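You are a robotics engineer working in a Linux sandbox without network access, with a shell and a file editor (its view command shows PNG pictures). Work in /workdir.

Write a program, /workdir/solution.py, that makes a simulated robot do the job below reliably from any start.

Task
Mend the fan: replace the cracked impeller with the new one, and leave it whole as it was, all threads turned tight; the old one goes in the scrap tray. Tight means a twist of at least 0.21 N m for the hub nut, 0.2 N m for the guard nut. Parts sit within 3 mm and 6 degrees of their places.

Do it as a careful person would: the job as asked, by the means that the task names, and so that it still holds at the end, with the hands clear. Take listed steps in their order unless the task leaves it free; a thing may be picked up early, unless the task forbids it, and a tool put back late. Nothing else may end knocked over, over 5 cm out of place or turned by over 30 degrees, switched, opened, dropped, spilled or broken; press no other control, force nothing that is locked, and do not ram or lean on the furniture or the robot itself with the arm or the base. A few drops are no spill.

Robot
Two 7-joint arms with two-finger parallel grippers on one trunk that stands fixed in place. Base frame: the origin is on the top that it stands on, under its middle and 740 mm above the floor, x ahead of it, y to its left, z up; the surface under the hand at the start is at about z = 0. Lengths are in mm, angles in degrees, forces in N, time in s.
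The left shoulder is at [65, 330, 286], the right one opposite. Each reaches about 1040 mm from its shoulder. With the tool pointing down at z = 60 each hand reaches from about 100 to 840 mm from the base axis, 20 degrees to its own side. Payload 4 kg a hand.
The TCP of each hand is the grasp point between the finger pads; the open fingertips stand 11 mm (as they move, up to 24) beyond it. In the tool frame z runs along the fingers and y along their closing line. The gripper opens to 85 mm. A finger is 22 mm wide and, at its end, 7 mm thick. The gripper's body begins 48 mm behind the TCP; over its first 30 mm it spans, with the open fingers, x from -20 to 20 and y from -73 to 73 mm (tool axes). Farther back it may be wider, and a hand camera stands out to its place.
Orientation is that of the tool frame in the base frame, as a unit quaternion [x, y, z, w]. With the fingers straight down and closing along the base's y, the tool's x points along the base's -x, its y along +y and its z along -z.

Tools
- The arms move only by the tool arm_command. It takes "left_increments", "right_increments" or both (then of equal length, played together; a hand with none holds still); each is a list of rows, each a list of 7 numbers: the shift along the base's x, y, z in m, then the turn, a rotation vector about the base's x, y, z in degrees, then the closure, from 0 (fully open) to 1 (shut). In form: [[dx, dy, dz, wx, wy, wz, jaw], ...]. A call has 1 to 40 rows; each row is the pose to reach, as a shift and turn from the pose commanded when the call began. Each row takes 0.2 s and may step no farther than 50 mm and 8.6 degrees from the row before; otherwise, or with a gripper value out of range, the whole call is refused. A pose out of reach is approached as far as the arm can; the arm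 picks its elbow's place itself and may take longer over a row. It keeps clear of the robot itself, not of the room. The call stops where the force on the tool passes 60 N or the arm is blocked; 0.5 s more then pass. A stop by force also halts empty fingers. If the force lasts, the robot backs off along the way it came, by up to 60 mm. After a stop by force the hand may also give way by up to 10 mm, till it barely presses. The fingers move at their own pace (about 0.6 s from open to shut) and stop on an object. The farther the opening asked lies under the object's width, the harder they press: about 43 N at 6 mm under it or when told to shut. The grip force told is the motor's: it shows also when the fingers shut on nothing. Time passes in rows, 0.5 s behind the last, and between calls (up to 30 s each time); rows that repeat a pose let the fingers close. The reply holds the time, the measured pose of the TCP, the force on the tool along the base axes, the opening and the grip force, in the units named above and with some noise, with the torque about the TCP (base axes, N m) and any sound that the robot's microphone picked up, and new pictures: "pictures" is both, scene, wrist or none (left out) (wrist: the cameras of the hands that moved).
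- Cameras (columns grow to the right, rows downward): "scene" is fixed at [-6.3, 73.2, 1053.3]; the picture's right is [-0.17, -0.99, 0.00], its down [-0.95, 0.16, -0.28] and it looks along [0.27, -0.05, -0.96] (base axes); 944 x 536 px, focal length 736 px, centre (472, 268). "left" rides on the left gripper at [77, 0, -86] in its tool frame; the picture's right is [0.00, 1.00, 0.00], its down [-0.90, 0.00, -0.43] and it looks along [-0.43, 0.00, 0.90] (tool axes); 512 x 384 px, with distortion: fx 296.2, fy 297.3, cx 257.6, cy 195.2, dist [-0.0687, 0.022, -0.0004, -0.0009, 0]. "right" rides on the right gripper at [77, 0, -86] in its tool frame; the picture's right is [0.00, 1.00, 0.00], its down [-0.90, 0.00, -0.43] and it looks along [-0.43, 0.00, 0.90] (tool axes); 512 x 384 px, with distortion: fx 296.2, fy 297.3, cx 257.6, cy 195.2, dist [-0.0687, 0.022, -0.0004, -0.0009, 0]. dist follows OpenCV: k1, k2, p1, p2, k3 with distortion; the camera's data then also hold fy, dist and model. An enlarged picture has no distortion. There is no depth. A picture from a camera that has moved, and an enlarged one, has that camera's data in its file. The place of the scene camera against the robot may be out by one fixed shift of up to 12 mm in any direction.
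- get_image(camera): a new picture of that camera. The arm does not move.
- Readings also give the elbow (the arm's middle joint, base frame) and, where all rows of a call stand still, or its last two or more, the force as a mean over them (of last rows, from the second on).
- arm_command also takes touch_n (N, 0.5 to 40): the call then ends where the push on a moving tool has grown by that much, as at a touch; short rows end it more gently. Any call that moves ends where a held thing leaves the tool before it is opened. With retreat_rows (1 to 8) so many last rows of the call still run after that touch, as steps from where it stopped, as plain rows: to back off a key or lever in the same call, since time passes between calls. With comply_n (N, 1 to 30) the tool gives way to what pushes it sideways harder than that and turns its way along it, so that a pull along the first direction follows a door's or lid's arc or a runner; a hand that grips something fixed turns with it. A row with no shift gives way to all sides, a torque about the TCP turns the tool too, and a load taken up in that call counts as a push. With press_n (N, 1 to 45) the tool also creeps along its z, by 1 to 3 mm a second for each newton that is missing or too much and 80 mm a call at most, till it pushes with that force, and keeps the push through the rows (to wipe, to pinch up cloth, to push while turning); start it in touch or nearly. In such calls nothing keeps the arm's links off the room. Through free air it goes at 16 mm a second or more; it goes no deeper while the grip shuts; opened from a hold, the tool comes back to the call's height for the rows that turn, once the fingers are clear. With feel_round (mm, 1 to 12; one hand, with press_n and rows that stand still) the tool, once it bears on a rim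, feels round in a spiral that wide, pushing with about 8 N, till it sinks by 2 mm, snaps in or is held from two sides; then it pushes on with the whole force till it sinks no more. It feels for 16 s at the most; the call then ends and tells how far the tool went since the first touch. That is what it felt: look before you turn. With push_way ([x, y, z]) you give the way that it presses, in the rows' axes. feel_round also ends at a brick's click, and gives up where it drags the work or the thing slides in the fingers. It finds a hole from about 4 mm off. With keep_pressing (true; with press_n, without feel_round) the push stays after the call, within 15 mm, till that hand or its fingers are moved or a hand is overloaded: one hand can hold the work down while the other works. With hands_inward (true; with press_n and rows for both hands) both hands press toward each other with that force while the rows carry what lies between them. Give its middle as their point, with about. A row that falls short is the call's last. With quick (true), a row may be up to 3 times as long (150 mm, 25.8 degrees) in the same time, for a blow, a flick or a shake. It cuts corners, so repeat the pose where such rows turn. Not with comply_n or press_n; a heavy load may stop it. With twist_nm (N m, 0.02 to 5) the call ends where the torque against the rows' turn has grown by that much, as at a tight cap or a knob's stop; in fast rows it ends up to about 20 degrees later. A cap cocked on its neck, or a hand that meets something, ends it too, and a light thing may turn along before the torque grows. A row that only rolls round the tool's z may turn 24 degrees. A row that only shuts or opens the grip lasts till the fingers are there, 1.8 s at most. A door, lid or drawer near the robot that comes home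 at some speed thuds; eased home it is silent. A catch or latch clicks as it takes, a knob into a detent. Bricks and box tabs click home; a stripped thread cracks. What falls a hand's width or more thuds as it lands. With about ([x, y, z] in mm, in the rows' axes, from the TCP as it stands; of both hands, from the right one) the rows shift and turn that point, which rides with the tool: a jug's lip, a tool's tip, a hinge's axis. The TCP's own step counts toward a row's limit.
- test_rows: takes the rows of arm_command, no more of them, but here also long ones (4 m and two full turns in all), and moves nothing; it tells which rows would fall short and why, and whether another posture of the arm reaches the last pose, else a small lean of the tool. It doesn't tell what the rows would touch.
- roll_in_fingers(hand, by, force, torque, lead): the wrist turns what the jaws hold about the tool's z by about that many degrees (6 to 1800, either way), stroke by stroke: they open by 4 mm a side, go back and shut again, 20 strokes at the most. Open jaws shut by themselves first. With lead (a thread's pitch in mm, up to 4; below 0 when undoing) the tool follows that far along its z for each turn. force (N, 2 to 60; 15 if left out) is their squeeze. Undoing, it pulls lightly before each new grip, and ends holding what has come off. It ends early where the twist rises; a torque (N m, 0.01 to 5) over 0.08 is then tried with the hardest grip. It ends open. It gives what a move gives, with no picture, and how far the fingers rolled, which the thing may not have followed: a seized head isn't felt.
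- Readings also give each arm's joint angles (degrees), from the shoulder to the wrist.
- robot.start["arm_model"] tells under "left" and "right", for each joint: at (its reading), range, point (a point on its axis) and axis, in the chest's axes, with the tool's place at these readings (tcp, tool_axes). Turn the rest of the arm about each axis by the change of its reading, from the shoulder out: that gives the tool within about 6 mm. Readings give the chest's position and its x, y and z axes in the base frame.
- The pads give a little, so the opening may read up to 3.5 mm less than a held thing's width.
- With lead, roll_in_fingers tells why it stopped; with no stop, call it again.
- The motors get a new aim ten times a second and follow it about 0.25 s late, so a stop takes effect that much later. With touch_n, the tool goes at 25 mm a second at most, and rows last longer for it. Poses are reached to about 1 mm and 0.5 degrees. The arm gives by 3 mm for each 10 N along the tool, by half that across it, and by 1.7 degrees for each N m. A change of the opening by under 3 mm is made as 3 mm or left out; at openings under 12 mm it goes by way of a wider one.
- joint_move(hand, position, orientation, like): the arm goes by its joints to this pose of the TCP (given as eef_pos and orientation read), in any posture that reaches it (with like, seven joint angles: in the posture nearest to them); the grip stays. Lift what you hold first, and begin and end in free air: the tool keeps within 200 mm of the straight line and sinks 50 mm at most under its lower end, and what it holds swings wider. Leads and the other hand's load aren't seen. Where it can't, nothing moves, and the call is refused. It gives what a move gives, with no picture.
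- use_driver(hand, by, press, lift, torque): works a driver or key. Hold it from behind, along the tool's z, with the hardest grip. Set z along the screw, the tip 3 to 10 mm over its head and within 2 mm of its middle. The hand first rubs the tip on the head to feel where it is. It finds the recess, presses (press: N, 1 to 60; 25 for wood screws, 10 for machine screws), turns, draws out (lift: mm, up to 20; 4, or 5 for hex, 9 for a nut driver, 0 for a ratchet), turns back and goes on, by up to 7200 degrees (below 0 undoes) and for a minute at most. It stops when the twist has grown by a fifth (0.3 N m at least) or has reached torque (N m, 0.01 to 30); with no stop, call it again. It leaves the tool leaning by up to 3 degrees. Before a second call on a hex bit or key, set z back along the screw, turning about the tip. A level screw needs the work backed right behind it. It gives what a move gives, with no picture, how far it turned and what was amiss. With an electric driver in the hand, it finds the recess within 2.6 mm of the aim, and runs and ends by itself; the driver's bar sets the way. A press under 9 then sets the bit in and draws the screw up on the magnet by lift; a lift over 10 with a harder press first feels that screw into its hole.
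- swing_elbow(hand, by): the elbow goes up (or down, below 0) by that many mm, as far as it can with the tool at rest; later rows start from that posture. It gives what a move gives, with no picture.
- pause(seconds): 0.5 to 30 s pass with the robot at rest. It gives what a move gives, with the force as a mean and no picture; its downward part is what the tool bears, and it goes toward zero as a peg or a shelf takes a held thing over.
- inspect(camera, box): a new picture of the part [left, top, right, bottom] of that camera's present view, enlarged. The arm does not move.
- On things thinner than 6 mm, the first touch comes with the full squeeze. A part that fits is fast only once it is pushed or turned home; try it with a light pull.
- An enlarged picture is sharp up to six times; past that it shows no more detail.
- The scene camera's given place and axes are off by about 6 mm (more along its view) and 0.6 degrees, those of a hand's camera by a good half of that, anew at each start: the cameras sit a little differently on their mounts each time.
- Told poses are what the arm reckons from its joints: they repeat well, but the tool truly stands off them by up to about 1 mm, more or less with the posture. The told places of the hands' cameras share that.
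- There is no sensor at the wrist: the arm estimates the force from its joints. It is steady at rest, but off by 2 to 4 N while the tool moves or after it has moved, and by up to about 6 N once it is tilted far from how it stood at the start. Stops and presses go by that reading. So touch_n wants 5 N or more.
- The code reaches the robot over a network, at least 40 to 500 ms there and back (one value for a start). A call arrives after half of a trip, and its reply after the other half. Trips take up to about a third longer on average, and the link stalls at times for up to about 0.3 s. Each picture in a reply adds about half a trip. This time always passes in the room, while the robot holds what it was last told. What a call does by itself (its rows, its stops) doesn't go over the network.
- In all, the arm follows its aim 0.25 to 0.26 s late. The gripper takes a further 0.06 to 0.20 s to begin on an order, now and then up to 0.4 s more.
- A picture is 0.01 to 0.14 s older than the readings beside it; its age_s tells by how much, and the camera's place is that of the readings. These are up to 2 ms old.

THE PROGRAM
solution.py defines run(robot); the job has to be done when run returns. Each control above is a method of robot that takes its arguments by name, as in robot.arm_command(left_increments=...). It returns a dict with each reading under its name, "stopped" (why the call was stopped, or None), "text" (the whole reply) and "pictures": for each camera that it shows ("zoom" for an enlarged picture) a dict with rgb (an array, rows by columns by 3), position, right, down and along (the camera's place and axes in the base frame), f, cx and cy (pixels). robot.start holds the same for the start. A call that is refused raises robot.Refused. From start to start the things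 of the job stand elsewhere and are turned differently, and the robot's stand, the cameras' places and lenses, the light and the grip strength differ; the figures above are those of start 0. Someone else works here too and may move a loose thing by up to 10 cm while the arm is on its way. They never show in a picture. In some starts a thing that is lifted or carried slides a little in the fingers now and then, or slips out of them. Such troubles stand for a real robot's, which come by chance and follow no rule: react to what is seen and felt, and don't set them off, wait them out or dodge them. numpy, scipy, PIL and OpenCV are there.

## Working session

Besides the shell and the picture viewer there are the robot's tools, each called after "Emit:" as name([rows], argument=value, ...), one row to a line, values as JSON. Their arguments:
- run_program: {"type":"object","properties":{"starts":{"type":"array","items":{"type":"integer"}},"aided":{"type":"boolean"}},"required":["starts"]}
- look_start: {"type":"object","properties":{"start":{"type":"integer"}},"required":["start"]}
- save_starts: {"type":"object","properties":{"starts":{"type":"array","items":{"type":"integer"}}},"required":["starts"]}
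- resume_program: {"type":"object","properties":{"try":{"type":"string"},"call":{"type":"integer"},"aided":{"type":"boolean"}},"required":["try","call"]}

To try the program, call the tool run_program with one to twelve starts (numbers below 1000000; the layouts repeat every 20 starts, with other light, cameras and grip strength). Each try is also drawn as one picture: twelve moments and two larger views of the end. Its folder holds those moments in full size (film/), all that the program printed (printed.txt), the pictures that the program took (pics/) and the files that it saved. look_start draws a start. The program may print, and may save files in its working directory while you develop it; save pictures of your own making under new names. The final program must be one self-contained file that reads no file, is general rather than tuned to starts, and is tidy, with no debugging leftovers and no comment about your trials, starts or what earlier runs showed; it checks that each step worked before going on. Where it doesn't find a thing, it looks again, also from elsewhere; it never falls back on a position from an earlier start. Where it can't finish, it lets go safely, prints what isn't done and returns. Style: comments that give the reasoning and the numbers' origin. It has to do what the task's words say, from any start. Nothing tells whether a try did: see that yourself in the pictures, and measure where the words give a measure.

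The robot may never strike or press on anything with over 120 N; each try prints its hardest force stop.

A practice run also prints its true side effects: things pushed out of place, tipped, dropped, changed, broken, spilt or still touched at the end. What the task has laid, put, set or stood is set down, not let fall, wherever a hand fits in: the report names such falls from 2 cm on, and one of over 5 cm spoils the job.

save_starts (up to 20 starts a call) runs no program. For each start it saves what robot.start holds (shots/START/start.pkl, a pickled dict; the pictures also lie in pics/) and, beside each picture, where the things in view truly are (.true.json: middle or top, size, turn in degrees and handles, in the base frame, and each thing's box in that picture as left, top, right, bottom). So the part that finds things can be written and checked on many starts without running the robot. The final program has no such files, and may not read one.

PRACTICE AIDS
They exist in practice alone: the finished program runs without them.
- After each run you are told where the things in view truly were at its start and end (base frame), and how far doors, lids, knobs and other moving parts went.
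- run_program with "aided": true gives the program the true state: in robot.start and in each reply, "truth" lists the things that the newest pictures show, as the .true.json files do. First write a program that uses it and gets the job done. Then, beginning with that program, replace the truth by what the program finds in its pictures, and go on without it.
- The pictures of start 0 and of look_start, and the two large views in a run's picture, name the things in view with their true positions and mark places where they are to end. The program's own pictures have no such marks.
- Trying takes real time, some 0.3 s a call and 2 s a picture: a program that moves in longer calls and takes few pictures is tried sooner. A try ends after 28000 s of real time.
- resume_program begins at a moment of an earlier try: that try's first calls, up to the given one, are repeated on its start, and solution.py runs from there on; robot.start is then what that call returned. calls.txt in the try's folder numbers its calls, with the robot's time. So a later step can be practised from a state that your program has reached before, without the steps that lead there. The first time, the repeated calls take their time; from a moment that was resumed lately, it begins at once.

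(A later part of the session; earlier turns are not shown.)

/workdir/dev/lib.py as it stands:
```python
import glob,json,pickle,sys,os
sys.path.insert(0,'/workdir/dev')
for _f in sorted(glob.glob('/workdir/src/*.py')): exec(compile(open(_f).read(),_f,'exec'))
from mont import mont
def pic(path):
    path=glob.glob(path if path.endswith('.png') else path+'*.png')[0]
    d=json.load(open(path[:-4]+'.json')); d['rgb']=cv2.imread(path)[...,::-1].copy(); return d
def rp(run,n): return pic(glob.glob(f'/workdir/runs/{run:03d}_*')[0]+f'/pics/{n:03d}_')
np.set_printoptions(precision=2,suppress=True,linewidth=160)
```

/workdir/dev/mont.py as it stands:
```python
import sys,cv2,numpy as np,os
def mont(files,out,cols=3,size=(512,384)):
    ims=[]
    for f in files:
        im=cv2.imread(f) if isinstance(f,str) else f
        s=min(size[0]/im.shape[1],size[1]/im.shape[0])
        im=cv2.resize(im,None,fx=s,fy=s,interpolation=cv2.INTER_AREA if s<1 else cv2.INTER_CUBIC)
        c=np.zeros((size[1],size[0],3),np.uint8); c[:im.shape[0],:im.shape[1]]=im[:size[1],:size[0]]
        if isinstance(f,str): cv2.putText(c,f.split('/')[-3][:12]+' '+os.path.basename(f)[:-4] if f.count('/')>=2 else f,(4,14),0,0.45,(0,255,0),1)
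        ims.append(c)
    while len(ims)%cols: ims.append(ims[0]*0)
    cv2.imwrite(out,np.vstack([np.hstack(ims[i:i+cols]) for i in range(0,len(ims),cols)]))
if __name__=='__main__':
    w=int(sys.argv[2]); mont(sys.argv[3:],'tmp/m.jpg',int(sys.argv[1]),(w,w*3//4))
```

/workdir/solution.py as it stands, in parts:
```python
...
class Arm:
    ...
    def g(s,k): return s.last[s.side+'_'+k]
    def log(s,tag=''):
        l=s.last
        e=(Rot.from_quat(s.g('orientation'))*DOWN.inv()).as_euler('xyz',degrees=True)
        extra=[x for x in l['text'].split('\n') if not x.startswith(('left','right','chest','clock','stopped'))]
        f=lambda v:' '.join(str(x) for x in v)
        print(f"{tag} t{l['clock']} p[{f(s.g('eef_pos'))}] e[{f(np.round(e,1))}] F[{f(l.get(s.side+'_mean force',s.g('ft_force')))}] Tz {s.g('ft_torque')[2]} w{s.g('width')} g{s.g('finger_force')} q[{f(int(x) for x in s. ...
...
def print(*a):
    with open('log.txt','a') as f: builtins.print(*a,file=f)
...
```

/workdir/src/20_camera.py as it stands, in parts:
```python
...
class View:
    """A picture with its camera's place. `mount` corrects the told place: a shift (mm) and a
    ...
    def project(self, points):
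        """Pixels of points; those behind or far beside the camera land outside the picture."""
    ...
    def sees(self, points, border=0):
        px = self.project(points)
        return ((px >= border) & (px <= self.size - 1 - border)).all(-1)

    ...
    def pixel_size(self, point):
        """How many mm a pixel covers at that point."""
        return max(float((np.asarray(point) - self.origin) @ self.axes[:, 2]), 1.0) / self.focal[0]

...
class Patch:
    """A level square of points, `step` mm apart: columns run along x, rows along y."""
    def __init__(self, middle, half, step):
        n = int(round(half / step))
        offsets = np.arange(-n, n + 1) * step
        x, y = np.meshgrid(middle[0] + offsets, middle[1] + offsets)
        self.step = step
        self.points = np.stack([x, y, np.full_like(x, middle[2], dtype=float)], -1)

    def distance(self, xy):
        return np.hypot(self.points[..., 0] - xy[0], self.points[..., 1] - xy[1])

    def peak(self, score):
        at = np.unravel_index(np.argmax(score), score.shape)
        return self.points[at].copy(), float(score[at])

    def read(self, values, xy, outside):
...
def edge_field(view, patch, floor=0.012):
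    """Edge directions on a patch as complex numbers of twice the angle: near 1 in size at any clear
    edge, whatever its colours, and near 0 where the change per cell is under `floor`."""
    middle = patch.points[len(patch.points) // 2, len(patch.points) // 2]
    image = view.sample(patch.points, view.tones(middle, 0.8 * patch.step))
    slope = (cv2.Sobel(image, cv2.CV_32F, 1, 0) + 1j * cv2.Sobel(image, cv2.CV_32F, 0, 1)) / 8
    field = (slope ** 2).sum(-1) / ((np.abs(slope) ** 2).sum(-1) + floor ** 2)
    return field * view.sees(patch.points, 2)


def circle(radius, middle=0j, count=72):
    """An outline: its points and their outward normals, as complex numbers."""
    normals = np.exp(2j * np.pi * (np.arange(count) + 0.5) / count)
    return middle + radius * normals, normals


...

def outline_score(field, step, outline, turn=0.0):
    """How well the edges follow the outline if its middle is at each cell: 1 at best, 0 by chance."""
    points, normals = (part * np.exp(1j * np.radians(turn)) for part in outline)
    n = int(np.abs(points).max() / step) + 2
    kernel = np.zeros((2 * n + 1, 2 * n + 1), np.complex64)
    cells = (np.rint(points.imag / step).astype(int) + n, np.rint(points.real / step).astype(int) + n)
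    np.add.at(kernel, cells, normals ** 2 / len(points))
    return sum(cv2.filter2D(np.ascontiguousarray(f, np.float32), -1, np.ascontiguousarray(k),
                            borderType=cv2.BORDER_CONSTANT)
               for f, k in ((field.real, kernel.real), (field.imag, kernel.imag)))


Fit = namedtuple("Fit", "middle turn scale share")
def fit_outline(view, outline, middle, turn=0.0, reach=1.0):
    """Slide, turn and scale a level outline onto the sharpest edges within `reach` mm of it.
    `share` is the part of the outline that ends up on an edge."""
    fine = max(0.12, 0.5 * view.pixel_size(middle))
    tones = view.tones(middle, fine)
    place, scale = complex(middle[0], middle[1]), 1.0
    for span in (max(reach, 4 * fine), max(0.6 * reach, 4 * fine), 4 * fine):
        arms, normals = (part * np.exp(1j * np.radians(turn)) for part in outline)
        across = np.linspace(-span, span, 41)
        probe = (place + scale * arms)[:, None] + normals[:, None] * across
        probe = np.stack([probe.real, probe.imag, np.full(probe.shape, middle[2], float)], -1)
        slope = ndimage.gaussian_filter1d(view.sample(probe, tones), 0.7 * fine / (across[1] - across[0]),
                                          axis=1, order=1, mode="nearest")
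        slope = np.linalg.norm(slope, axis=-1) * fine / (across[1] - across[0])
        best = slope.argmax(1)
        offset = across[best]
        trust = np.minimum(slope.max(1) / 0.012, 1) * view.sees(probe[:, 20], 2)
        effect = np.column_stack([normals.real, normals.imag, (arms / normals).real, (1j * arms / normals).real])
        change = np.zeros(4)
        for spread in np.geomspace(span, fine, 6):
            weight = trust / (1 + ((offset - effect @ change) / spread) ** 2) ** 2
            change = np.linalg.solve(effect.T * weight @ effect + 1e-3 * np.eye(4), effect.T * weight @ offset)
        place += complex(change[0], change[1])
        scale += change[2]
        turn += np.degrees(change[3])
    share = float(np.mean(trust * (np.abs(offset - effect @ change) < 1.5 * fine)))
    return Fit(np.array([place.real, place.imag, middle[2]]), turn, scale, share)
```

View /workdir/tmp/a.jpg

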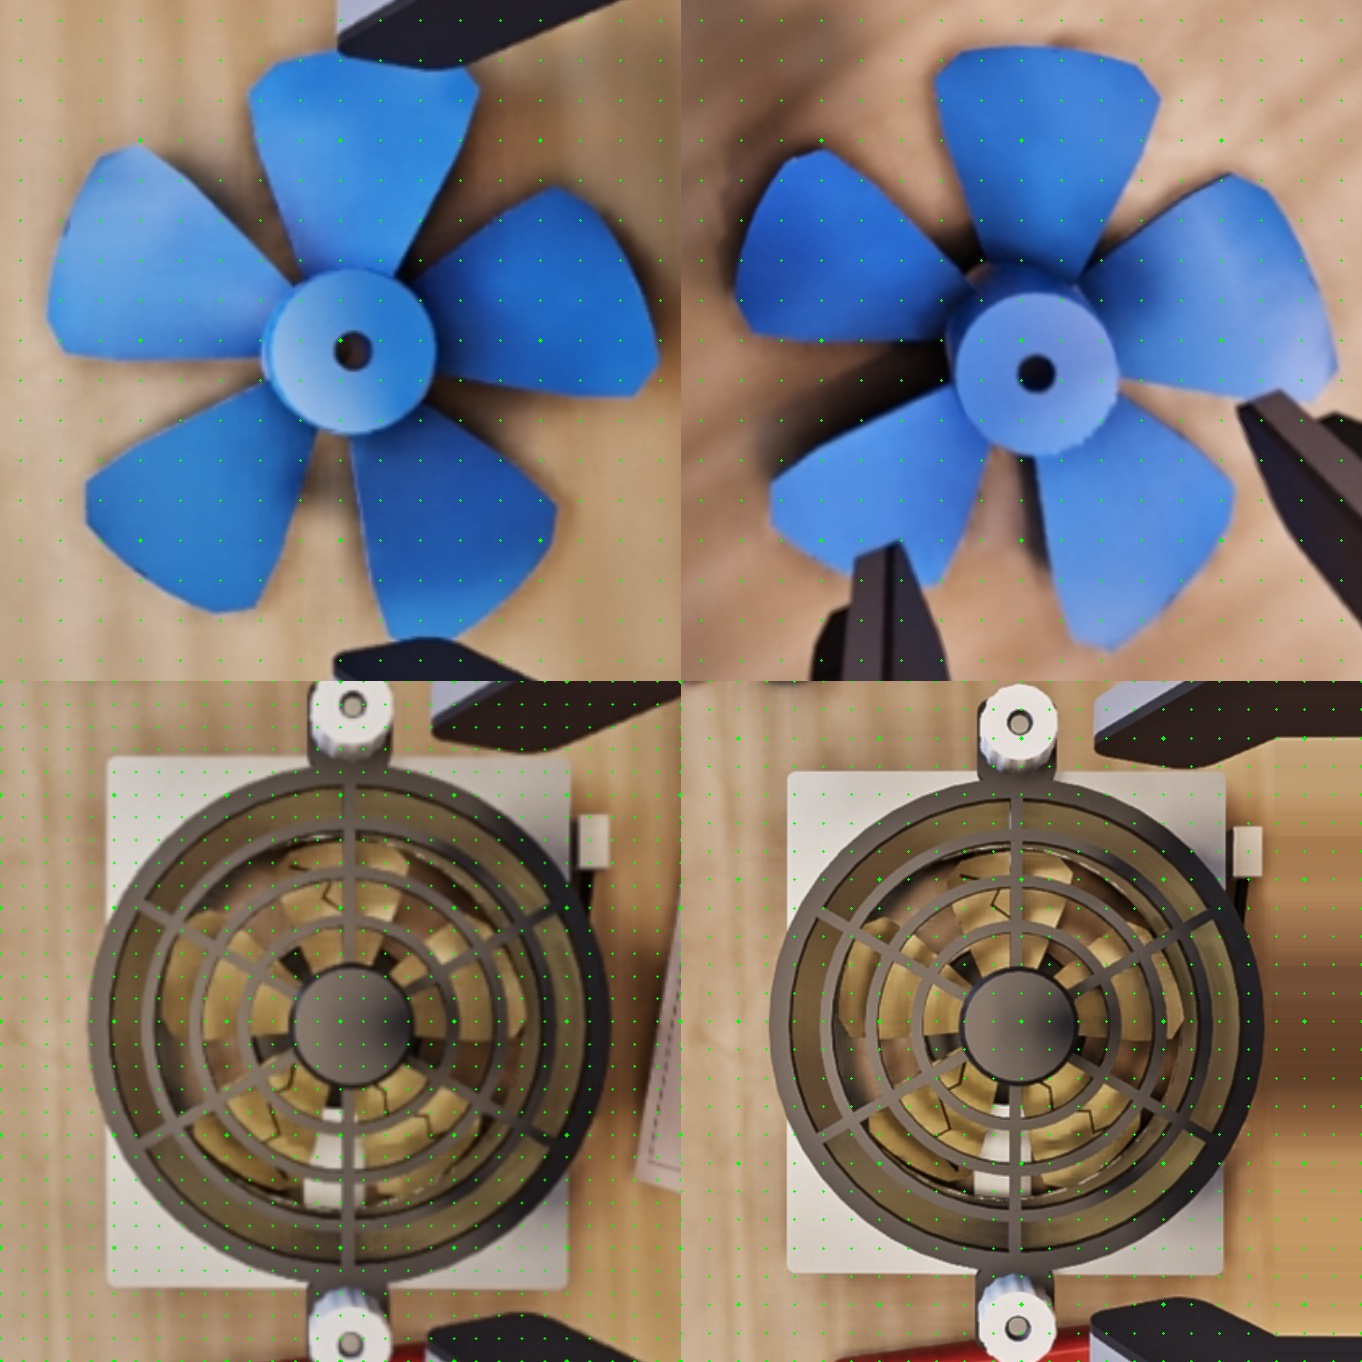

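```bash
cd /workdir; cat > src/00_head.py <<'EOF'
"""Swap the fan's cracked impeller for the new one.

The leaflet stacks the fan as: impeller, collar and hub nut on the shaft, then the guard and its two
nuts on the studs. One arm takes that stack down, lays the parts on bare bench, scraps the old
impeller and builds the stack up again; the other arm stands aside. Every loose thing is looked for
anew just before it is gripped, since it may have been moved or have slipped.

Lengths are in mm and angles in degrees, in the base frame. Heights count from the bench top, on
which both the robot and the fan stand.
"""
from collections import namedtuple

import cv2
import numpy as np
from scipy import ndimage
from scipy.optimize import least_squares
from scipy.spatial.transform import Rotation as Rot

EOF
cat > src/10_parts.py <<'EOF'
# ---------------------------------------------------------------- the fan's parts

def circle(radius, middle=0j, hole=False, count=72):
    """An outline: its points, and the normals that point out of the material, as complex numbers."""
    rays = np.exp(2j * np.pi * (np.arange(count) + 0.5) / count)
    return middle + radius * rays, -rays if hole else rays


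def line(start, end, count=12):
    """A straight outline with the material on its left."""
    return np.linspace(start, end, count), np.full(count, -1j * (end - start) / abs(end - start))


def joined(*outlines):
    return tuple(np.concatenate(half) for half in zip(*outlines))


def turned(outline, *turns):
    return joined(*[[half * np.exp(1j * np.radians(turn)) for half in outline] for turn in turns])


def washer(radius, bore):
    return joined(circle(radius), circle(bore, hole=True))


# All sizes below are measured on the parts, in close views of the hand camera or by touch.
# The guard: wire rings and six spokes, and two lugs with the holes for the studs.
STUD_RADIUS = 100.0
GUARD_RINGS = joined(*[washer(*radii) for radii in ((36.2, 32), (52.2, 48), (68.2, 64), (85.5, 78.5))])
GUARD_SPOKES = turned(joined(line(38 - 2j, 77 - 2j), line(77 + 2j, 38 + 2j)), *range(0, 360, 60))
GUARD_LUGS = turned(joined(line(88 - 14.5j, 109 - 14.5j, 30), line(114.5 - 9j, 114.5 + 9j, 20),
                           line(109 + 14.5j, 88 + 14.5j, 30)), 0, 180)
# An impeller: five blades, each between two radial edges 48 degrees apart.
BLADE_PITCH = 72
BLADE_EDGES = turned(joined(turned(line(30, 64), -24), turned(line(64, 30), 24)), *range(0, 360, BLADE_PITCH))

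# outline: edges of the flat face that is looked for; face: its height over the part's foot;
# width: across the grip; tips: the fingertips' height over the foot in a grip, just clear of what
# lies under them; span: greatest radius; tint: ranges of log(red / green) and log(green / blue).
Kind = namedtuple("Kind", "outline face height width tips span tint")
GUARD_NUT = Kind(washer(12.1, 4.2), 16, 16, 26, 3.5, 13, ((-0.25, 0.25), (-0.35, 0.35)))
HUB_NUT = Kind(washer(13.05, 4.2), 15, 15, 27.5, 3, 14, ((0.35, 9), (-0.5, 0.5)))
COLLAR = Kind(washer(13.1, 4.3), 10, 10, 27.5, 2, 14, ((-0.1, 0.5), (0.3, 9)))
OLD_IMPELLER = Kind(washer(18.1, 4.3), 28, 28, 37.5, 18.5, 76, ((-0.15, 0.35), (-0.1, 0.8)))
NEW_IMPELLER = OLD_IMPELLER._replace(tint=((-9, 0.05), (-9, -0.15)))
GUARD = Kind(joined(GUARD_RINGS, GUARD_SPOKES, GUARD_LUGS), 5, 22, 40, 8.5, 115, None)

# Heights of the parts' feet in the whole fan, and of the tips of the pins that they slide over.
IMPELLER_Z, COLLAR_Z, HUB_NUT_Z, SHAFT_TIP = 34.0, 62.0, 72.0, 86.0
GUARD_Z, GUARD_NUT_Z, STUD_TIP = 100.0, 105.0, 119.0
PLATE_Z, PLATE_HALF = 20.0, (115, 100)      # the base plate, along and across the line of the studs
SHROUD_RADIUS = 87
PITCH = 1.25                                # all three threads are right-handed M8
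TRAY_HALF, TRAY_RIM, TRAY_FLOOR = 95, 28.0, 4.0
UP = np.array([0.0, 0.0, 1.0])


class Part:
    """A loose part. `foot` is the middle of its underside and `turn` its heading, as last known."""

    def __init__(self, name, kind, foot, turn=0.0):
        self.name, self.kind = name, kind
        self.foot, self.turn = np.array(foot, float), turn

    @property
    def face(self):
        return self.foot + self.kind.face * UP


class Slipped(Exception):
    """The held part has left the fingers."""


class Stuck(Exception):
    """The job can't go on."""


def wrap(angle, period=360):
    return (angle + period / 2) % period - period / 2


def heading(vector):
    return float(np.degrees(np.arctan2(vector[1], vector[0])))


def direction(angle):
    return np.array([np.cos(np.radians(angle)), np.sin(np.radians(angle)), 0.0])


def at(xy, z):
    return np.array([xy[0], xy[1], z], float)


def apart(a, b):
    """Level distance."""
    return float(np.hypot(a[0] - b[0], a[1] - b[1]))


EOF
python3 - <<'EOF'
s=open('src/20_camera.py').read()
i=s.index('def circle('); j=s.index('def outline_score')
s=s[:i]+s[j:]
s=s.replace("def outline_score(field, step, outline, turn=0.0):","def outline_score(field, step, outline):")
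s=s.replace("    points, normals = (part * np.exp(1j * np.radians(turn)) for part in outline)\n    n = int","    points, normals = outline\n    n = int")
s=s.replace("arms, normals = (part * np.exp(1j * np.radians(turn)) for part in outline)","arms, normals = turned(outline, turn)")
s=s.replace("        self.step = step\n","        self.middle, self.step = np.array(middle, float), step\n")
s=s.replace("    middle = patch.points[len(patch.points) // 2, len(patch.points) // 2]\n    image = view.sample(patch.points, view.tones(middle, 0.8 * patch.step))","    image = view.sample(patch.points, view.tones(patch.middle, 0.8 * patch.step))")
s=s.replace('''    def peak(self, score):
        at = np.unravel_index(np.argmax(score), score.shape)
        return self.points[at].copy(), float(score[at])
''','''    def box(self, xy, turn, half_along, half_across):
        """The cells inside a turned rectangle."""
        offset = self.points - at(xy, 0)
        return (np.abs(offset @ direction(turn)) <= half_along) & (np.abs(offset @ direction(turn + 90)) <= half_across)

    def peak(self, score):
        cell = np.unravel_index(np.argmax(score), score.shape)
        return self.points[cell].copy(), float(score[cell])
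''')
s+='''

def best_turn(view, outline, middle, period, blur):
    """The heading at which an outline with a known middle fits best."""
    patch = Patch(middle, np.abs(outline[0]).max() + 3, 1.0)
    field = edge_field(view, patch, floor=0.05)
    scores = []
    for turn in range(period):
        points, normals = turned(outline, turn)
        under = patch.read(field, middle[:2] + np.column_stack([points.real, points.imag]), 0)
        scores.append((under / normals ** 2).real.mean())
    return float(np.argmax(ndimage.gaussian_filter1d(scores, blur, mode="wrap")))


def tints(view, patch):
    """log(red / green) and log(green / blue) on a patch: colour apart from brightness."""
    tones = view.sample(patch.points, view.tones(patch.middle, 0.4 * patch.step))
    return tones[..., 0] - tones[..., 1], tones[..., 1] - tones[..., 2]


def local_mean(values, mask):
    kernel = mask.astype(np.float32)
    return cv2.filter2D(values.astype(np.float32), -1, kernel / kernel.sum(), borderType=cv2.BORDER_CONSTANT)


# ---------------------------------------------------------------- finding things

def find_round(view, kind, near, within):
    """Fits of a round part's top face within that distance of `near` and at its height, best first."""
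    radii = np.abs(kind.outline[0])
    step = float(np.clip(0.8 * view.pixel_size(near), 0.3, 1.0))
    patch = Patch(near, within + radii.max() + 3, step)
    score = outline_score(edge_field(view, patch), step, kind.outline) * (patch.distance(near) < within)
    reach = Patch(np.zeros(3), radii.max(), step).distance((0, 0))
    face = (reach > radii.min() + 1) & (reach < radii.max() - 1)
    for tint, (low, high) in zip(tints(view, patch), kind.tint):
        tint = local_mean(tint, face)
        score *= (tint > low) & (tint < high)
    fits = []
    for _ in range(4):
        middle, best = patch.peak(score)
        if best < 0.45:
            break
        score *= patch.distance(middle) > radii.max()
        fit = fit_outline(view, kind.outline, middle)
        if fit.share > 0.5 and abs(fit.scale - 1) < 0.08:
            fits.append(fit)
    return fits


def find_guard(view, near, within):
    """Fits of the guard's top face: its rings give the middle, its lugs the heading."""
    step = float(np.clip(view.pixel_size(near), 1.0, 1.5))
    patch = Patch(near, within + SHROUD_RADIUS, step)
    score = outline_score(edge_field(view, patch, floor=0.03), step, GUARD_RINGS)
    middle, best = patch.peak(score * (patch.distance(near) < within))
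    if best < 0.3:
        return []
    fit = Fit(middle, best_turn(view, joined(GUARD_SPOKES, GUARD_LUGS), middle, 180, 1), 1, 0)
    for reach in (2.5, 1.0):
        # The guard is black all over, so where a side faces the camera, the edge that shows is the
        # lower one, and it appears nearer to the camera than the upper one.
        points, normals = GUARD.outline
        eye = complex(*(view.origin - fit.middle)[:2]) * np.exp(-1j * np.radians(fit.turn))
        shift = (eye - points) * GUARD.face / (view.origin[2] - near[2] + GUARD.face)
        shown = points + shift * ((shift / normals).real > 0)
        fit = fit_outline(view, (shown, normals), fit.middle, fit.turn, reach)
    return [fit] if fit.share > 0.3 and abs(fit.scale - 1) < 0.06 else []


def find(view, kind, near, within):
    return find_guard(view, near, within) if kind is GUARD else find_round(view, kind, near, within)


def blade_turn(view, foot):
    """The heading of an impeller's blades, whose mean height over its foot is 9 mm."""
    return best_turn(view, BLADE_EDGES, foot + 9 * UP, BLADE_PITCH, 3)


def spot_new_impeller(view, near, within):
    """The new impeller from afar, as a blue disc with no blue round it: (score, foot)."""
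    patch = Patch(at(near, 9), within + 110, 3.0)
    red, yellow = tints(view, patch)
    blue = (red < -0.12) & (red + yellow < -0.5) & view.sees(patch.points)
    reach = Patch(np.zeros(3), 110, patch.step).distance((0, 0))
    score = local_mean(blue, reach < NEW_IMPELLER.span) - 3 * local_mean(blue, (reach > 82) & (reach < 110))
    middle, best = patch.peak(score * (patch.distance(near) < within))
    return best, at(middle, 0)


def spot_tray(view, near, within):
    """The tray, as a red square with no red round it: (score, middle, heading). The score is the share
    of the square that shows red, so a part of it may be hidden."""
    patch = Patch(at(near, TRAY_RIM), within + 170, 3.0)
    red, yellow = tints(view, patch)
    red = (red > 0.45) & (yellow < 0.45 * red) & view.sees(patch.points)
    stencil = Patch(np.zeros(3), 170, patch.step)
    found = []
    for turn in range(0, 90, 3):
        inside, around = (stencil.box((0, 0), turn, half, half) for half in (TRAY_HALF + 2, TRAY_HALF + 25))
        score = local_mean(red, inside) - local_mean(red, around & ~inside)
        middle, best = patch.peak(cv2.GaussianBlur(score, (0, 0), 1) * (patch.distance(near) < within))
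        found.append((best, at(middle, TRAY_FLOOR), turn))
    return max(found, key=lambda item: item[0])


'''
open('src/20_camera.py','w').write(s)
EOF
cat > src/30_hand.py <<'EOF'
# ---------------------------------------------------------------- the arm

# From the arm's model: shoulder to elbow, elbow to wrist, wrist to TCP.
UPPER_ARM, FOREARM, HAND_LENGTH = 420.8, 314.4, 309.5
# The wrist can be 243 to 735 mm from the shoulder; these limits keep the elbow off its ends.
WRIST_RANGE = (268, 715)
CAMERA_TILT = 25.5      # the tool's tilt at which its camera looks straight down
HAND_RADIUS = 110       # the camera's corner is the hand's farthest point from the tool's axis
FULL_OPENING = 85.0


def attitude(yaw, tilt):
    """Fingers down, turned by `yaw`; with a tilt above 0 they lean toward the camera's side."""
    return Rot.from_euler("ZY", [yaw, tilt + 180], degrees=True)


def tip_reach(opening):
    """How far the fingertips stand beyond the TCP. They swing on 57 mm links: 10 mm open, 23.7 shut."""
    return float(np.sqrt(57.15 ** 2 - (opening / 2 - 4.9) ** 2) - 33.2)


class Hand:
    """One arm. Its heading is often given as `twist`, the yaw against the arm's own plane: at 0 the
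    camera is on the side away from the arm's base and the last joint in the middle of its range."""

    def __init__(self, robot, side):
        self.robot, self.side, self.reply = robot, side, robot.start
        model = robot.start["arm_model"][side]
        self.shoulder = np.array(robot.start["chest position"]) + at(model["point"][0], model["point"][1][2])
        self.mirror = float(np.sign(model["axis"][0][2]))       # the left arm's joints count the other way
        self.opening = FULL_OPENING
        self.mount = np.zeros(6)
        self.take_readings_as_aim()
        view = View(robot.start["pictures"][side])
        self.camera_place = self.rotation.inv().apply(view.origin - self.position)
        self.camera_axes = self.rotation.inv().as_matrix() @ view.axes
        self.lens = view

    def read(self, name):
        return self.reply[f"{self.side}_{name}"]

    @property
    def position(self):
        return np.array(self.read("eef_pos"), float)

    @property
    def rotation(self):
        return Rot.from_quat(self.read("orientation"))

    def take_readings_as_aim(self):
        self.aim, self.aim_rotation = self.position, self.rotation
        self.yaw = heading(self.rotation.apply([0, 1, 0])) - 90
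        self.tilt = float(np.degrees(np.arcsin(self.rotation.apply([1, 0, 0])[2])))

    # ---- reach

    def yaw_for(self, place, twist):
        return heading(place - self.shoulder) - 180 + twist

    def twist_for(self, place, yaw):
        return wrap(yaw - self.yaw_for(place, 0))

    @property
    def twist(self):
        return self.twist_for(self.aim, self.yaw)

    def wrist(self, place, yaw, tilt):
        """The wrist's place, counted from the shoulder."""
        return place - attitude(yaw, tilt).apply([0, 0, HAND_LENGTH]) - self.shoulder

    def reaches(self, place, twist=0.0, tilt=0.0):
        return WRIST_RANGE[0] <= np.linalg.norm(self.wrist(place, self.yaw_for(place, twist), tilt)) <= WRIST_RANGE[1]

    def least_tilt(self, place):
        """The least tilt, at twist 0, that brings a place too near or too far into reach; else None."""
        return next((tilt for tilt in sorted(range(-32, 33), key=abs) if self.reaches(place, 0, tilt)), None)

    # ---- moving

    def play(self, shifts, turns, **options):
        """Send rows. Returns whether they ran to their end."""
        jaw = 1 - self.opening / FULL_OPENING
        rows = [[float(value) for value in (*(shift / 1000), *turn, jaw)] for shift, turn in zip(shifts, turns)]
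        self.reply = self.robot.arm_command(**{f"{self.side}_increments": rows}, **options)
        if self.reply["stopped"]:
            yaw, tilt = self.yaw, self.tilt
            self.take_readings_as_aim()
            if np.linalg.norm(turns[-1]) < 1:
                self.yaw, self.tilt = yaw, tilt
        else:
            self.aim = self.aim + shifts[-1]
            self.aim_rotation = Rot.from_rotvec(turns[-1], degrees=True) * self.aim_rotation
        return not self.reply["stopped"]

    def follow(self, poses, **options):
        """Go through (place, yaw, tilt) poses, a row each. 20 rows a call keep its turn under 180 degrees."""
        for first in range(0, len(poses), 20):
            batch = poses[first:first + 20]
            turns = [(attitude(*pose[1:]) * self.aim_rotation.inv()).as_rotvec(degrees=True) for pose in batch]
            if not self.play([pose[0] - self.aim for pose in batch], turns, **options):
                return False
            self.yaw, self.tilt = batch[-1][1:]
        return True

    def move(self, place, step=25, **options):
        """Straight to a place, keeping the attitude."""
        count = int(np.linalg.norm(place - self.aim) / step) + 1
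        return self.follow([(p, self.yaw, self.tilt) for p in np.linspace(self.aim, place, count + 1)[1:]], **options)

    def glide(self, corners, twist, tilt):
        """Along straight stretches through `corners`, with twist and tilt changing evenly on the way."""
        corners = np.array([self.aim, *corners])
        way = np.cumsum([0, *np.linalg.norm(np.diff(corners, axis=0), axis=1) + 1e-3])
        count = int(way[-1] / 35) + 1
        while True:
            shares = np.linspace(0, 1, count + 1)
            places = np.column_stack([np.interp(shares * way[-1], way, axis) for axis in corners.T])
            yaws = [self.yaw_for(p, t) for p, t in zip(places, self.twist + shares * (twist - self.twist))]
            tilts = self.tilt + shares * (tilt - self.tilt)
            if np.hypot(wrap(np.diff(yaws)), np.diff(tilts)).max() < 7.5:       # a row may turn 8.6 degrees
                return self.follow(list(zip(places, yaws, tilts))[1:])
            count += 1

    def swing(self, place, twist, tilt):
        """To a pose by the joints, ending with the elbow straight up. That keeps the elbow away from
        the walls, and the same posture gives the same error of the told pose at each visit."""
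        yaw = self.yaw_for(place, twist)
        wrist = self.wrist(place, yaw, tilt)
        length = np.linalg.norm(wrist)
        elbow = np.arccos(np.clip((length ** 2 - UPPER_ARM ** 2 - FOREARM ** 2) / (2 * UPPER_ARM * FOREARM), -1, 1))
        lean = np.degrees(np.arccos(wrist[2] / length) - np.arcsin(FOREARM * np.sin(elbow) / length))
        posture = [self.mirror * heading(wrist), lean, 0, np.degrees(elbow), 0,
                   180 - lean - np.degrees(elbow), self.mirror * twist]
        try:
            self.reply = self.robot.joint_move(hand=self.side, position=place.tolist(), like=[float(q) for q in posture],
                                               orientation=attitude(yaw, tilt).as_quat().tolist())
        except self.robot.Refused:
            return False
        self.take_readings_as_aim()
        if not self.reply["stopped"]:
            self.aim, self.aim_rotation, self.yaw, self.tilt = place, attitude(yaw, tilt), yaw, tilt
        return not self.reply["stopped"]

    def settle(self, place):
        """Go to a place close by and work off what is left, as poses are reached only to about 1 mm."""
        for _ in range(3):
            self.aim, self.aim_rotation = self.position, self.rotation
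            self.move(place)
            if np.linalg.norm(self.position - place) < 0.35:
                break

    def lower(self, z, force=6):
        """Straight down to z or until something bears the tool. Returns the height reached."""
        goal = at(self.aim, z)
        for _ in range(6):
            if self.move(goal, step=4, touch_n=force):
                break
            # The force is only an estimate, so a touch counts when 2 mm more of aim (7 N) move nothing.
            touched = self.position[2]
            self.move(at(goal, touched - 2))
            if touched - self.position[2] < 0.8:
                touched = self.position[2]
                self.move(at(goal, touched - 0.5))
                return touched
        return self.position[2]

    def roll(self, angle, rise=0.0, **options):
        """Turn about the upright tool. The last joint makes 14 degrees a row; more would swing the elbow."""
        shares = np.linspace(0, 1, int(abs(angle) / 14) + 2)[1:, None]
        yaw, tilt, place = self.yaw, self.tilt, self.aim
        if self.play(shares * rise * UP, shares * angle * UP, **options):
            self.yaw = yaw + angle
            return True
        self.tilt = tilt
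        return False

    def set_opening(self, opening):
        """Returns the width reached."""
        self.opening = float(opening)
        self.play([np.zeros(3)], [np.zeros(3)])
        return self.read("width")

    # ---- looking

    def look(self):
        return View(self.robot.get_image(camera=self.side)["pictures"][self.side], self.mount)

    def look_closely(self, point, half):
        """An enlarged picture of what lies within `half` mm of a point."""
        q = (self.rotation.inv().apply(point - self.position) - self.camera_place) @ self.camera_axes
        middle = q[:2] / q[2] * self.lens.focal + self.lens.centre
        size = np.minimum(half / q[2] * self.lens.focal * [4 / 3, 1], self.lens.size / 2 - 1)
        middle = np.clip(middle, size, self.lens.size - 1 - size)
        box = [int(value) for value in (*(middle - size), *(middle + size))]
        return View(self.robot.inspect(camera=self.side, box=box)["pictures"]["zoom"], self.mount)


EOF
cat > dev/tail.py <<'EOF'


# ======== DEV LOGGING ========
import builtins as _b, pickle as _pk, traceback as _tb, time as _time
def LOG(*a):
    with open('log.txt','a') as f: _b.print(*a,file=f)
np.set_printoptions(precision=2,suppress=True,linewidth=200)
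class _R:
    def __init__(s,r): s._r=r; s.start=r.start; s.Refused=r.Refused; s.n=0; s.side='right'
    def __getattr__(s,name):
        fn=getattr(s._r,name)
        def call(**kw):
            try: l=fn(**kw)
            except s.Refused as e:
                LOG('REFUSED',name,e); raise
            s.n+=1
            if name in('get_image','inspect'):
                for k,p in l['pictures'].items():
                    p['id']=s.n
                    d=dict(p); d['rgb']=cv2.imencode('.png',np.asarray(p['rgb'],np.uint8))[1]; _pk.dump(d,open(f'v{s.n:04d}.pkl','wb'))
                LOG(f'#{s.n} {name} {kw}')
                for t in l.get('truth',[]):
                    if any(w in t['name'] for w in('nut','collar','impeller','guard','tray')):
                        k=(t['name'],tuple(t['centre']),t['yaw'],t['tilt'])
                        if k not in _seen: _seen.add(k); LOG('   TRUE',*k)
                return l
            side=kw.get('hand') or ('left' if 'left_increments' in kw else 'right'); g=lambda k:l[side+'_'+k]
            e=(Rot.from_quat(g('orientation'))*Rot.from_quat([0,1,0,0]).inv()).as_euler('xyz',degrees=True)
            extra=[x for x in l['text'].split('\n') if not x.startswith(('left','right','chest','clock','stopped'))]
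            f=lambda v:' '.join(str(x) for x in v)
            who='/'.join(x.name for x in _tb.extract_stack()[-7:-1] if x.name not in('play','follow','w','run','_run','<lambda>'))
            LOG(f"#{s.n} {who} t{l['clock']} p[{f(g('eef_pos'))}] e[{f(np.round(e,1))}] F[{f(g('ft_force'))}] Tz {g('ft_torque')[2]} w{g('width')} g{g('finger_force')} q[{f(int(x) for x in g('joint angles'))}]",('STOP '+l['stopped'][:200]) if l['stopped'] else '',('EXTRA '+str(extra)) if extra else '')
            return l
        return call
_seen=set()
def _short(x):
    if isinstance(x,View): return f"v{x.picture.get('id')}"
    if isinstance(x,Part): return x.name
    if isinstance(x,Kind): return f'K{x.height}'
    if isinstance(x,Fit): return f'Fit({x.middle} t{x.turn:.2f} s{x.scale:.3f} sh{x.share:.2f})'
    if isinstance(x,(list,tuple)): return '['+', '.join(_short(y) for y in x)+']'
    if isinstance(x,float): return f'{x:.2f}'
    if type(x).__name__ in('Job','Hand','Bench'): return ''
    return str(x)[:120]
def _trace(owner,name,enter=False):
    get=(lambda:owner[name]) if isinstance(owner,dict) else (lambda:getattr(owner,name))
    try: fn=get()
    except (KeyError,AttributeError): return
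    def w(*a,**k):
        if enter: LOG('>>',name,_short(a))
        try: r=fn(*a,**k)
        except Exception as e:
            LOG('  !!',name,type(e).__name__,e); raise
        if not enter or r is not None: LOG('  ==',name,_short(a),'->',_short(r))
        return r
    if isinstance(owner,dict): owner[name]=w
    else: setattr(owner,name,w)
for _n in('find_round','find_guard','blade_turn','spot_tray','spot_new_impeller','find_lying'): _trace(globals(),_n)
for _n in('free_spot','route','best_twist'): _trace(Bench,_n)
for _n in list(vars(Job)):
    if callable(vars(Job)[_n]) and not _n.startswith('__') and not isinstance(vars(Job)[_n],staticmethod) and _n not in('held_foot','check_grip','grip_place','hand_place'): _trace(Job,_n,True)
_run=run
def run(robot):
    _run(_R(robot))
EOF
cat > src/40_bench.py <<'EOF'
# ---------------------------------------------------------------- the bench

TALL = 280      # whatever is neither bare bench nor a known thing counts as tall as the standing leaflet


class Bench:
    """A height map round the fan: where parts can be laid down, and where the hand can pass."""

    def __init__(self, fan, fan_turn, hand):
        self.fan, self.fan_turn, self.hand = at(fan, 0), fan_turn, hand
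        self.patch = Patch(self.fan, 700, 5.0)
        self.bare = np.zeros(self.patch.points.shape[:2], bool)
        self.tray, self.tray_turn = None, 0.0
        self.parts = []
        self.room = None

    def note_bare(self, view):
        """Mark what has the bench's colour, which is the commonest one round the fan."""
        patch = self.patch
        px = view.project(patch.points)
        # The open fingers fill the picture's lower corners.
        seen = view.sees(patch.points, 3) & ((px[..., 1] < 235) | (np.abs(px[..., 0] - view.centre[0]) < 90))
        red, yellow = tints(view, patch)
        sample = seen & (patch.distance(self.fan) < 500) & (yellow > 0.1)
        if sample.any():
            usual = np.median(yellow[sample])
            self.bare |= (seen & (np.abs(red - np.median(red[sample])) < 0.2)
                          & (yellow > 0.4 * usual) & (yellow < usual + 0.35))

    def known_heights(self, without=None):
        patch = self.patch
        heights = np.zeros(self.bare.shape)
        # The plate's screw tabs and its cable stand out by 25 mm.
        heights[patch.box(self.fan, self.fan_turn, PLATE_HALF[0] + 25, PLATE_HALF[1] + 25)] = 1
        heights[patch.box(self.fan, self.fan_turn, *PLATE_HALF)] = PLATE_Z
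        heights[patch.box(self.tray, self.tray_turn, TRAY_HALF, TRAY_HALF)] = TRAY_RIM
        heights[patch.box(self.tray, self.tray_turn, TRAY_HALF - 6, TRAY_HALF - 6)] = TRAY_FLOOR
        heights[patch.distance(self.fan) < SHROUD_RADIUS] = GUARD_Z
        heights[patch.box(self.fan, self.fan_turn, GUARD.span, 15)] = STUD_TIP
        for part in self.parts:
            if part is not without:
                under = patch.distance(part.foot) < part.kind.span
                heights[under] = np.maximum(heights[under], part.foot[2] + part.kind.height)
        return heights

    def distance_from(self, cells):
        return ndimage.distance_transform_edt(~cells) * self.patch.step

    def close_survey(self):
        """`room` is each cell's distance from the nearest unknown thing. Fringes of known things and
        specks under 20 mm (grain, stains) don't count."""
        unknown = ~self.bare & (self.distance_from(self.known_heights() > 0) > 15)
        self.room = self.distance_from(ndimage.binary_opening(unknown, np.ones((4, 4))))

    def free_spot(self, part, near):
        """The place closest to `near` where the upright hand can lay the part down and take it again."""
        patch, heights = self.patch, self.known_heights(without=part)
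        reach = patch.distance(self.hand.shoulder)
        lacks = [max(part.kind.span + 15, HAND_RADIUS - 20) - self.room,
                 HAND_RADIUS - 20 - self.distance_from(heights > 50),
                 max(part.kind.span + 15, 45) - self.distance_from(heights > 0)]   # 45: the open fingers
        cost = patch.distance(near) + 30 * sum(np.maximum(lack, 0) for lack in lacks)
        cost[(reach < WRIST_RANGE[0] + 10) | (reach > WRIST_RANGE[1] - 50)] = np.inf
        spot = patch.peak(-cost)[0]
        if max(patch.read(lack, spot, 0) for lack in lacks) > 15:
            raise Stuck(f"there is no room on the bench for the {part.name}")
        return spot

    def route(self, start, end, radius):
        """The shortest way with one corner that keeps `radius` from unknown things and stays out of
        the ring round the arm's base, or as much of both as its two ends allow."""
        corners = np.vstack([[(start + end) / 2], self.patch.points[::4, ::4].reshape(-1, 3)])[:, None, :2]
        shares = np.linspace(0, 1, 20)[:, None]
        ways = np.concatenate([start[:2] + shares * (corners - start[:2]), corners + shares * (end[:2] - corners)], 1)
        cost = np.linalg.norm(np.diff(ways, axis=1), axis=-1).sum(1)
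        for lack in (radius - self.patch.read(self.room, ways, 0),
                     WRIST_RANGE[0] - np.linalg.norm(ways - self.hand.shoulder[:2], axis=-1)):
            cost += 30 * np.maximum(lack.max(1) - max(0, lack[0, 0], lack[0, -1]), 0)
        return ways[np.argmin(np.round(cost))]

    def highest_along(self, way, radius, without):
        near = np.any([self.patch.distance(point) < radius for point in way], axis=0)
        return self.known_heights(without)[near].max(initial=0)

    def best_twist(self, part, place, opening, twists, tilt=0.0):
        """Of these twists, the first that keeps the hand at `place` clearest of its surroundings."""
        heights = np.where(self.room > 0, self.known_heights(without=part), TALL)
        heights = ndimage.maximum_filter(heights, 3)
        tips = tip_reach(opening)
        # Corners of the fingertips, the fingers' links, the gripper's body and the camera, in tool axes.
        shell = [(sx * x, sy * y, z) for sx in (-1, 0, 1) for sy in (-1, 1) for x, y, z in
                 ((11, opening / 2, tips), (11, opening / 2 + 8, tips), (14, opening / 2 + 22, -10),
                  (20, 55, -35), (20, 73, -48), (42, 20, -78))]
        shell += [(x, y, -72) for x in (60, 85, 108) for y in (-24, 0, 24)]

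        def hits(twist):
            points = place + attitude(self.hand.yaw_for(place, twist), tilt).apply(shell)
            return int(np.sum(points[:, 2] < self.patch.read(heights, points, 0)))

        return min(twists, key=hits)


EOF
cat > src/50_job.py <<'EOF'
# ---------------------------------------------------------------- the job

HIGH = 410      # a height of the TCP from which a move by the joints stays over all tall things


class Job:
    def __init__(self, robot):
        self.robot = robot
        self.hand = self.bench = self.held = None

    # ---- survey

    def scene(self):
        return View(self.robot.get_image(camera="scene")["pictures"]["scene"])

    def park(self, hand):
        """High up beside the arm's own base, on its outer side."""
        hand.move(at(hand.aim, HIGH))
        place = at(hand.shoulder + 320 * direction(-70 * hand.mirror), HIGH + 30)
        if not (hand.swing(place, 120 * hand.mirror, 0) or hand.glide([place], hand.twist, 0)):
            raise Stuck(f"the {hand.side} arm can't stand aside")

    def look_down(self, xy, toward, z=HIGH):
        """A picture straight down on a place, or as near to it as the arm gets, its top `toward` a heading."""
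        hand = self.hand
        place = at(xy, z) - at(attitude(toward + 180, CAMERA_TILT).apply(hand.camera_place), 0)
        twist = float(np.clip(hand.twist_for(place, toward + 180), -120, 120))
        for _ in range(30):
            length = np.linalg.norm(hand.wrist(place, hand.yaw_for(place, twist), CAMERA_TILT))
            if length > WRIST_RANGE[1]:
                place = place - 20 * direction(heading(place - hand.shoulder))
            elif length < WRIST_RANGE[0] or apart(place, hand.shoulder) < 250:
                place = place + 20 * direction(heading(place - hand.shoulder))
        if hand.aim[2] < z - 10 or hand.opening < FULL_OPENING:
            hand.move(at(hand.aim, max(z, hand.aim[2])))
            hand.set_opening(FULL_OPENING)
        if not hand.swing(place, twist, CAMERA_TILT):
            hand.glide([place], twist, CAMERA_TILT)
        return hand.look()

    def find_fan(self):
        """The guard's first, rough fit: in the start's pictures, else from above, by each hand in turn."""
        middle = np.array([350.0, 0.0, GUARD_Z + GUARD.face])

        def views():
            for camera in ("scene", "right", "left"):
                yield View(self.robot.start["pictures"][camera])
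            for self.hand in self.hands:
                for angle in (45, 0):
                    yield self.look_down(self.hand.shoulder + 380 * direction(angle * self.hand.mirror), 0)
                    yield self.scene()

        for view in views():
            for fit in find_guard(view, middle, 850):
                return fit
        raise Stuck("the fan isn't to be seen")

    def survey(self):
        """Find the fan, the tray, the new impeller and the bare bench between them."""
        self.hands = [Hand(self.robot, side) for side in ("right", "left")]
        rough = self.find_fan()
        ends = [at(rough.middle + side * STUD_RADIUS * direction(rough.turn), 130) for side in (-1, 1)]
        able = [hand for hand in self.hands if all(hand.reaches(p) for p in (*ends, at(rough.middle, 80)))]
        if not able:
            raise Stuck("neither arm reaches all of the fan")
        self.hand = able[0]
        self.park(next(hand for hand in self.hands if hand is not self.hand))

        # The tray and the new impeller lie to the fan's two sides. Each view shows 350 mm toward its top.
        views = [self.look_down(rough.middle + [20, 220, 0], 90), self.look_down(rough.middle + [0, 40, 0], -90)]
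        guard = (find_guard(views[1], rough.middle, 60) or [rough])[0]
        views.append(self.look_down(guard.middle + [40, -300, 0], -90))
        bench = self.bench = Bench(guard.middle, guard.turn, self.hand)
        for view in views:
            bench.note_bare(view)
        views += [self.scene(), View(self.robot.start["pictures"]["scene"])]

        # The blades cover 60 % of their disc. Half of a whole thing's score is enough for a first place.
        score, foot = max((spot_new_impeller(view, bench.fan, 550) for view in views), key=lambda item: item[0])
        if score < 0.25:
            raise Stuck("the new impeller isn't to be seen")
        self.new = Part("new impeller", NEW_IMPELLER, foot)
        score, bench.tray, bench.tray_turn = max((spot_tray(view, bench.fan, 500) for view in views),
                                                 key=lambda item: item[0])
        if score < 0.45:
            raise Stuck("the scrap tray isn't to be seen")
        self.guard = Part("guard", GUARD, at(guard.middle, GUARD_Z), guard.turn)
        bench.parts = [self.new, self.guard]
        bench.close_survey()

    def measure_fan(self):
        """Find the studs to a fraction of a millimetre. The camera sits some mm off its told place; as
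        the hand turns, that error turns with it while the nuts stay, so both come out of one fit."""
        hand, bench = self.hand, self.bench
        top = GUARD_NUT_Z + GUARD_NUT.face
        nuts = [at(bench.fan + side * STUD_RADIUS * direction(bench.fan_turn), top) for side in (-1, 1)]
        sightings = []

        def sight(index):
            view = hand.look_closely(nuts[index], 26)
            for fit in find_round(view, GUARD_NUT, nuts[index], 13)[:1]:
                nuts[index] = fit.middle
                sightings.append((view.picture, view.project(fit.middle), index))

        # From over the middle both nuts show at once, which tells how the camera is turned.
        self.travel(at(bench.fan, 215), wrap(hand.twist_for(bench.fan, bench.fan_turn - 90), 180))
        sight(0)
        sight(1)
        for index, twists in ((1, (-100, 0, 100)), (0, (100, 0, -100))):
            self.travel(at(nuts[index], 180), twists[0])
            for twist in twists:
                hand.roll(twist - hand.twist)
                sight(index)
        if min(sum(index == i for *_, index in sightings) for i in (0, 1)) < 2:
            raise Stuck("the guard's nuts aren't to be seen")

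        def misfit(values):
            """In units of what is to be expected: 0.2 mm a sighting; 3 mm and 0.35 degrees for the mount."""
            errors = [values[:3] / 3, values[3:6] / 0.35]
            for picture, pixel, index in sightings:
                view, point = View(picture, values[:6]), at(values[6 + 2 * index:], top)
                errors.append((view.project(point) - pixel) * view.pixel_size(point) / 0.2)
            return np.concatenate(errors)

        values = least_squares(misfit, [0] * 6 + [*nuts[0][:2], *nuts[1][:2]], loss="soft_l1", f_scale=2).x
        hand.mount = values[:6]
        self.studs = [at(values[6:], 0), at(values[8:], 0)]
        bench.fan, bench.fan_turn = np.mean(self.studs, 0), heading(self.studs[1] - self.studs[0])
        return values, np.abs(misfit(values)[6:]).max() * 0.2, len(sightings)

    # ---- moving about

    def travel(self, place, twist=0.0, tilt=0.0):
        """Up, across and down to a pose, 20 mm over all that is known and round all that isn't."""
        hand, bench, held = self.hand, self.bench, self.held
        span = held.kind.span if held else 0
        hang = hand.aim[2] - self.held_foot()[2] if held else tip_reach(0)
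        way = bench.route(hand.aim, place, max(span, HAND_RADIUS) + 10)
        level = max(bench.highest_along(way, max(span + 15, HAND_RADIUS), held) + 20 + max(hang, 24), place[2])
        nearest = np.linalg.norm(way - hand.shoulder[:2], axis=1).min()
        if nearest < WRIST_RANGE[0]:        # close to its base the arm has room to fold only higher up
            level = max(level, hand.shoulder[2] - HAND_LENGTH + np.sqrt(WRIST_RANGE[0] ** 2 - nearest ** 2))
        if hand.aim[2] < level - 1:
            hand.move(at(hand.aim, level))
        hand.glide([at(way[len(way) // 2], (hand.aim[2] + level) / 2), at(place, level)], twist, tilt)
        swivel = abs(hand.read("joint angles")[2])
        if swivel > 15 + abs(twist) / 4:
            hand.move(at(place, level + min(swivel / 2, 50)))
            hand.swing(hand.aim, twist, tilt)
        if hand.aim[2] > place[2]:
            hand.move(place)


def run(robot):
    job = Job(robot)
    job.survey()
    job.measure_fan()
    job.hand.set_opening(0)
EOF
cat > dev/build.sh <<'EOF'
#!/bin/bash
cd /workdir; cat src/*.py dev/tail.py "$@" > solution.py; python3 -m py_compile solution.py; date
EOF
chmod +x dev/build.sh; dev/build.sh
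cd dev; cat > t3.py <<'EOF'
from lib import *
import time
for i in range(20):
    d=pickle.load(open(f'/workdir/shots/{i}/start.pkl','rb')); out=[]
    for c in ('scene','right','left'):
        v=View(d['pictures'][c]); t=time.time(); near=np.array([350,0,105.])
        f=find_guard(v,near,850)
        out.append(f"{c} "+(f"{f[0].middle[:2].round()} {f[0].turn:.0f} {f[0].scale:.2f} {f[0].share:.2f}" if f else '-'))
    print(i,*out,round(time.time()-t,1))
EOF
python3 t3.py
```

```text
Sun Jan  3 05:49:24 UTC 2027
0 scene [319.  79.] 91 1.00 0.68 right [326.  73.] 90 0.99 0.71 left [325.  82.] 90 1.02 0.69 0.6
1 scene [334. -22.] 90 1.02 0.72 right [320. -20.] 90 1.02 0.73 left - 1.1
2 scene [334.  -6.] 91 1.02 0.67 right - left [324. -21.] 90 1.03 0.38 0.8
3 scene [321. -29.] 89 1.01 0.68 right [327. -22.] 89 1.00 0.62 left [321. -19.] 90 1.01 0.35 0.9
4 scene [319.  69.] 90 1.01 0.67 right [323.  80.] 90 1.01 0.70 left [328.  75.] 90 1.02 0.38 0.9
5 scene [327. -25.] 90 1.04 0.70 right [323. -20.] 90 0.99 0.53 left [327. -17.] 90 1.00 0.39 1.2
6 scene [324. -16.] 90 1.03 0.66 right [323. -22.] 90 1.02 0.73 left [327. -23.] 90 1.02 0.40 0.9
7 scene [281.   9.] 90 1.03 0.58 right - left [288.  34.] 90 0.97 0.35 0.6
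8 scene [327. -67.] 90 1.01 0.70 right - left [330. -66.] 90 1.01 0.73 0.7
9 scene [ 315. -314.] 91 1.01 0.61 right [ 316. -315.] 90 1.03 0.39 left - 0.9
10 scene [331. -18.] 90 1.02 0.64 right [316. -25.] 90 0.99 0.72 left [326. -13.] 90 0.98 0.47 0.6
11 scene [266. -68.] 90 1.02 0.64 right [280. -69.] 90 1.01 0.36 left [281. -62.] 90 0.99 0.55 0.9
12 scene [ 323. -131.] 89 1.03 0.63 right - left [ 331. -121.] 90 1.02 0.36 1.0
13 scene [ 278. -562.] 90 1.00 0.63 right [ 270. -567.] 92 0.99 0.34 left - 1.3
14 scene [ 322. -123.] 90 1.01 0.71 right [ 324. -122.] 90 1.01 0.69 left [ 330. -122.] 90 1.01 0.30 0.9
15 scene [322.   0.] 90 1.04 0.69 right [327. -21.] 90 1.01 0.45 left [327. -14.] 90 1.01 0.55 0.6
16 scene [ 318. -125.] 90 1.02 0.67 right [ 326. -126.] 90 0.99 0.62 left [ 332. -119.] 90 0.99 0.38 1.0
17 scene [318. -74.] 90 1.01 0.61 right - left [326. -68.] 90 1.02 0.72 0.7
18 scene [346.  32.] 90 1.03 0.60 right [323.  29.] 90 1.02 0.31 left [330.  37.] 90 1.01 0.50 0.9
19 scene [330. -48.] 90 1.03 0.48 right [324. -21.] 90 1.00 0.50 left [324. -22.] 90 1.02 0.38 0.9
```

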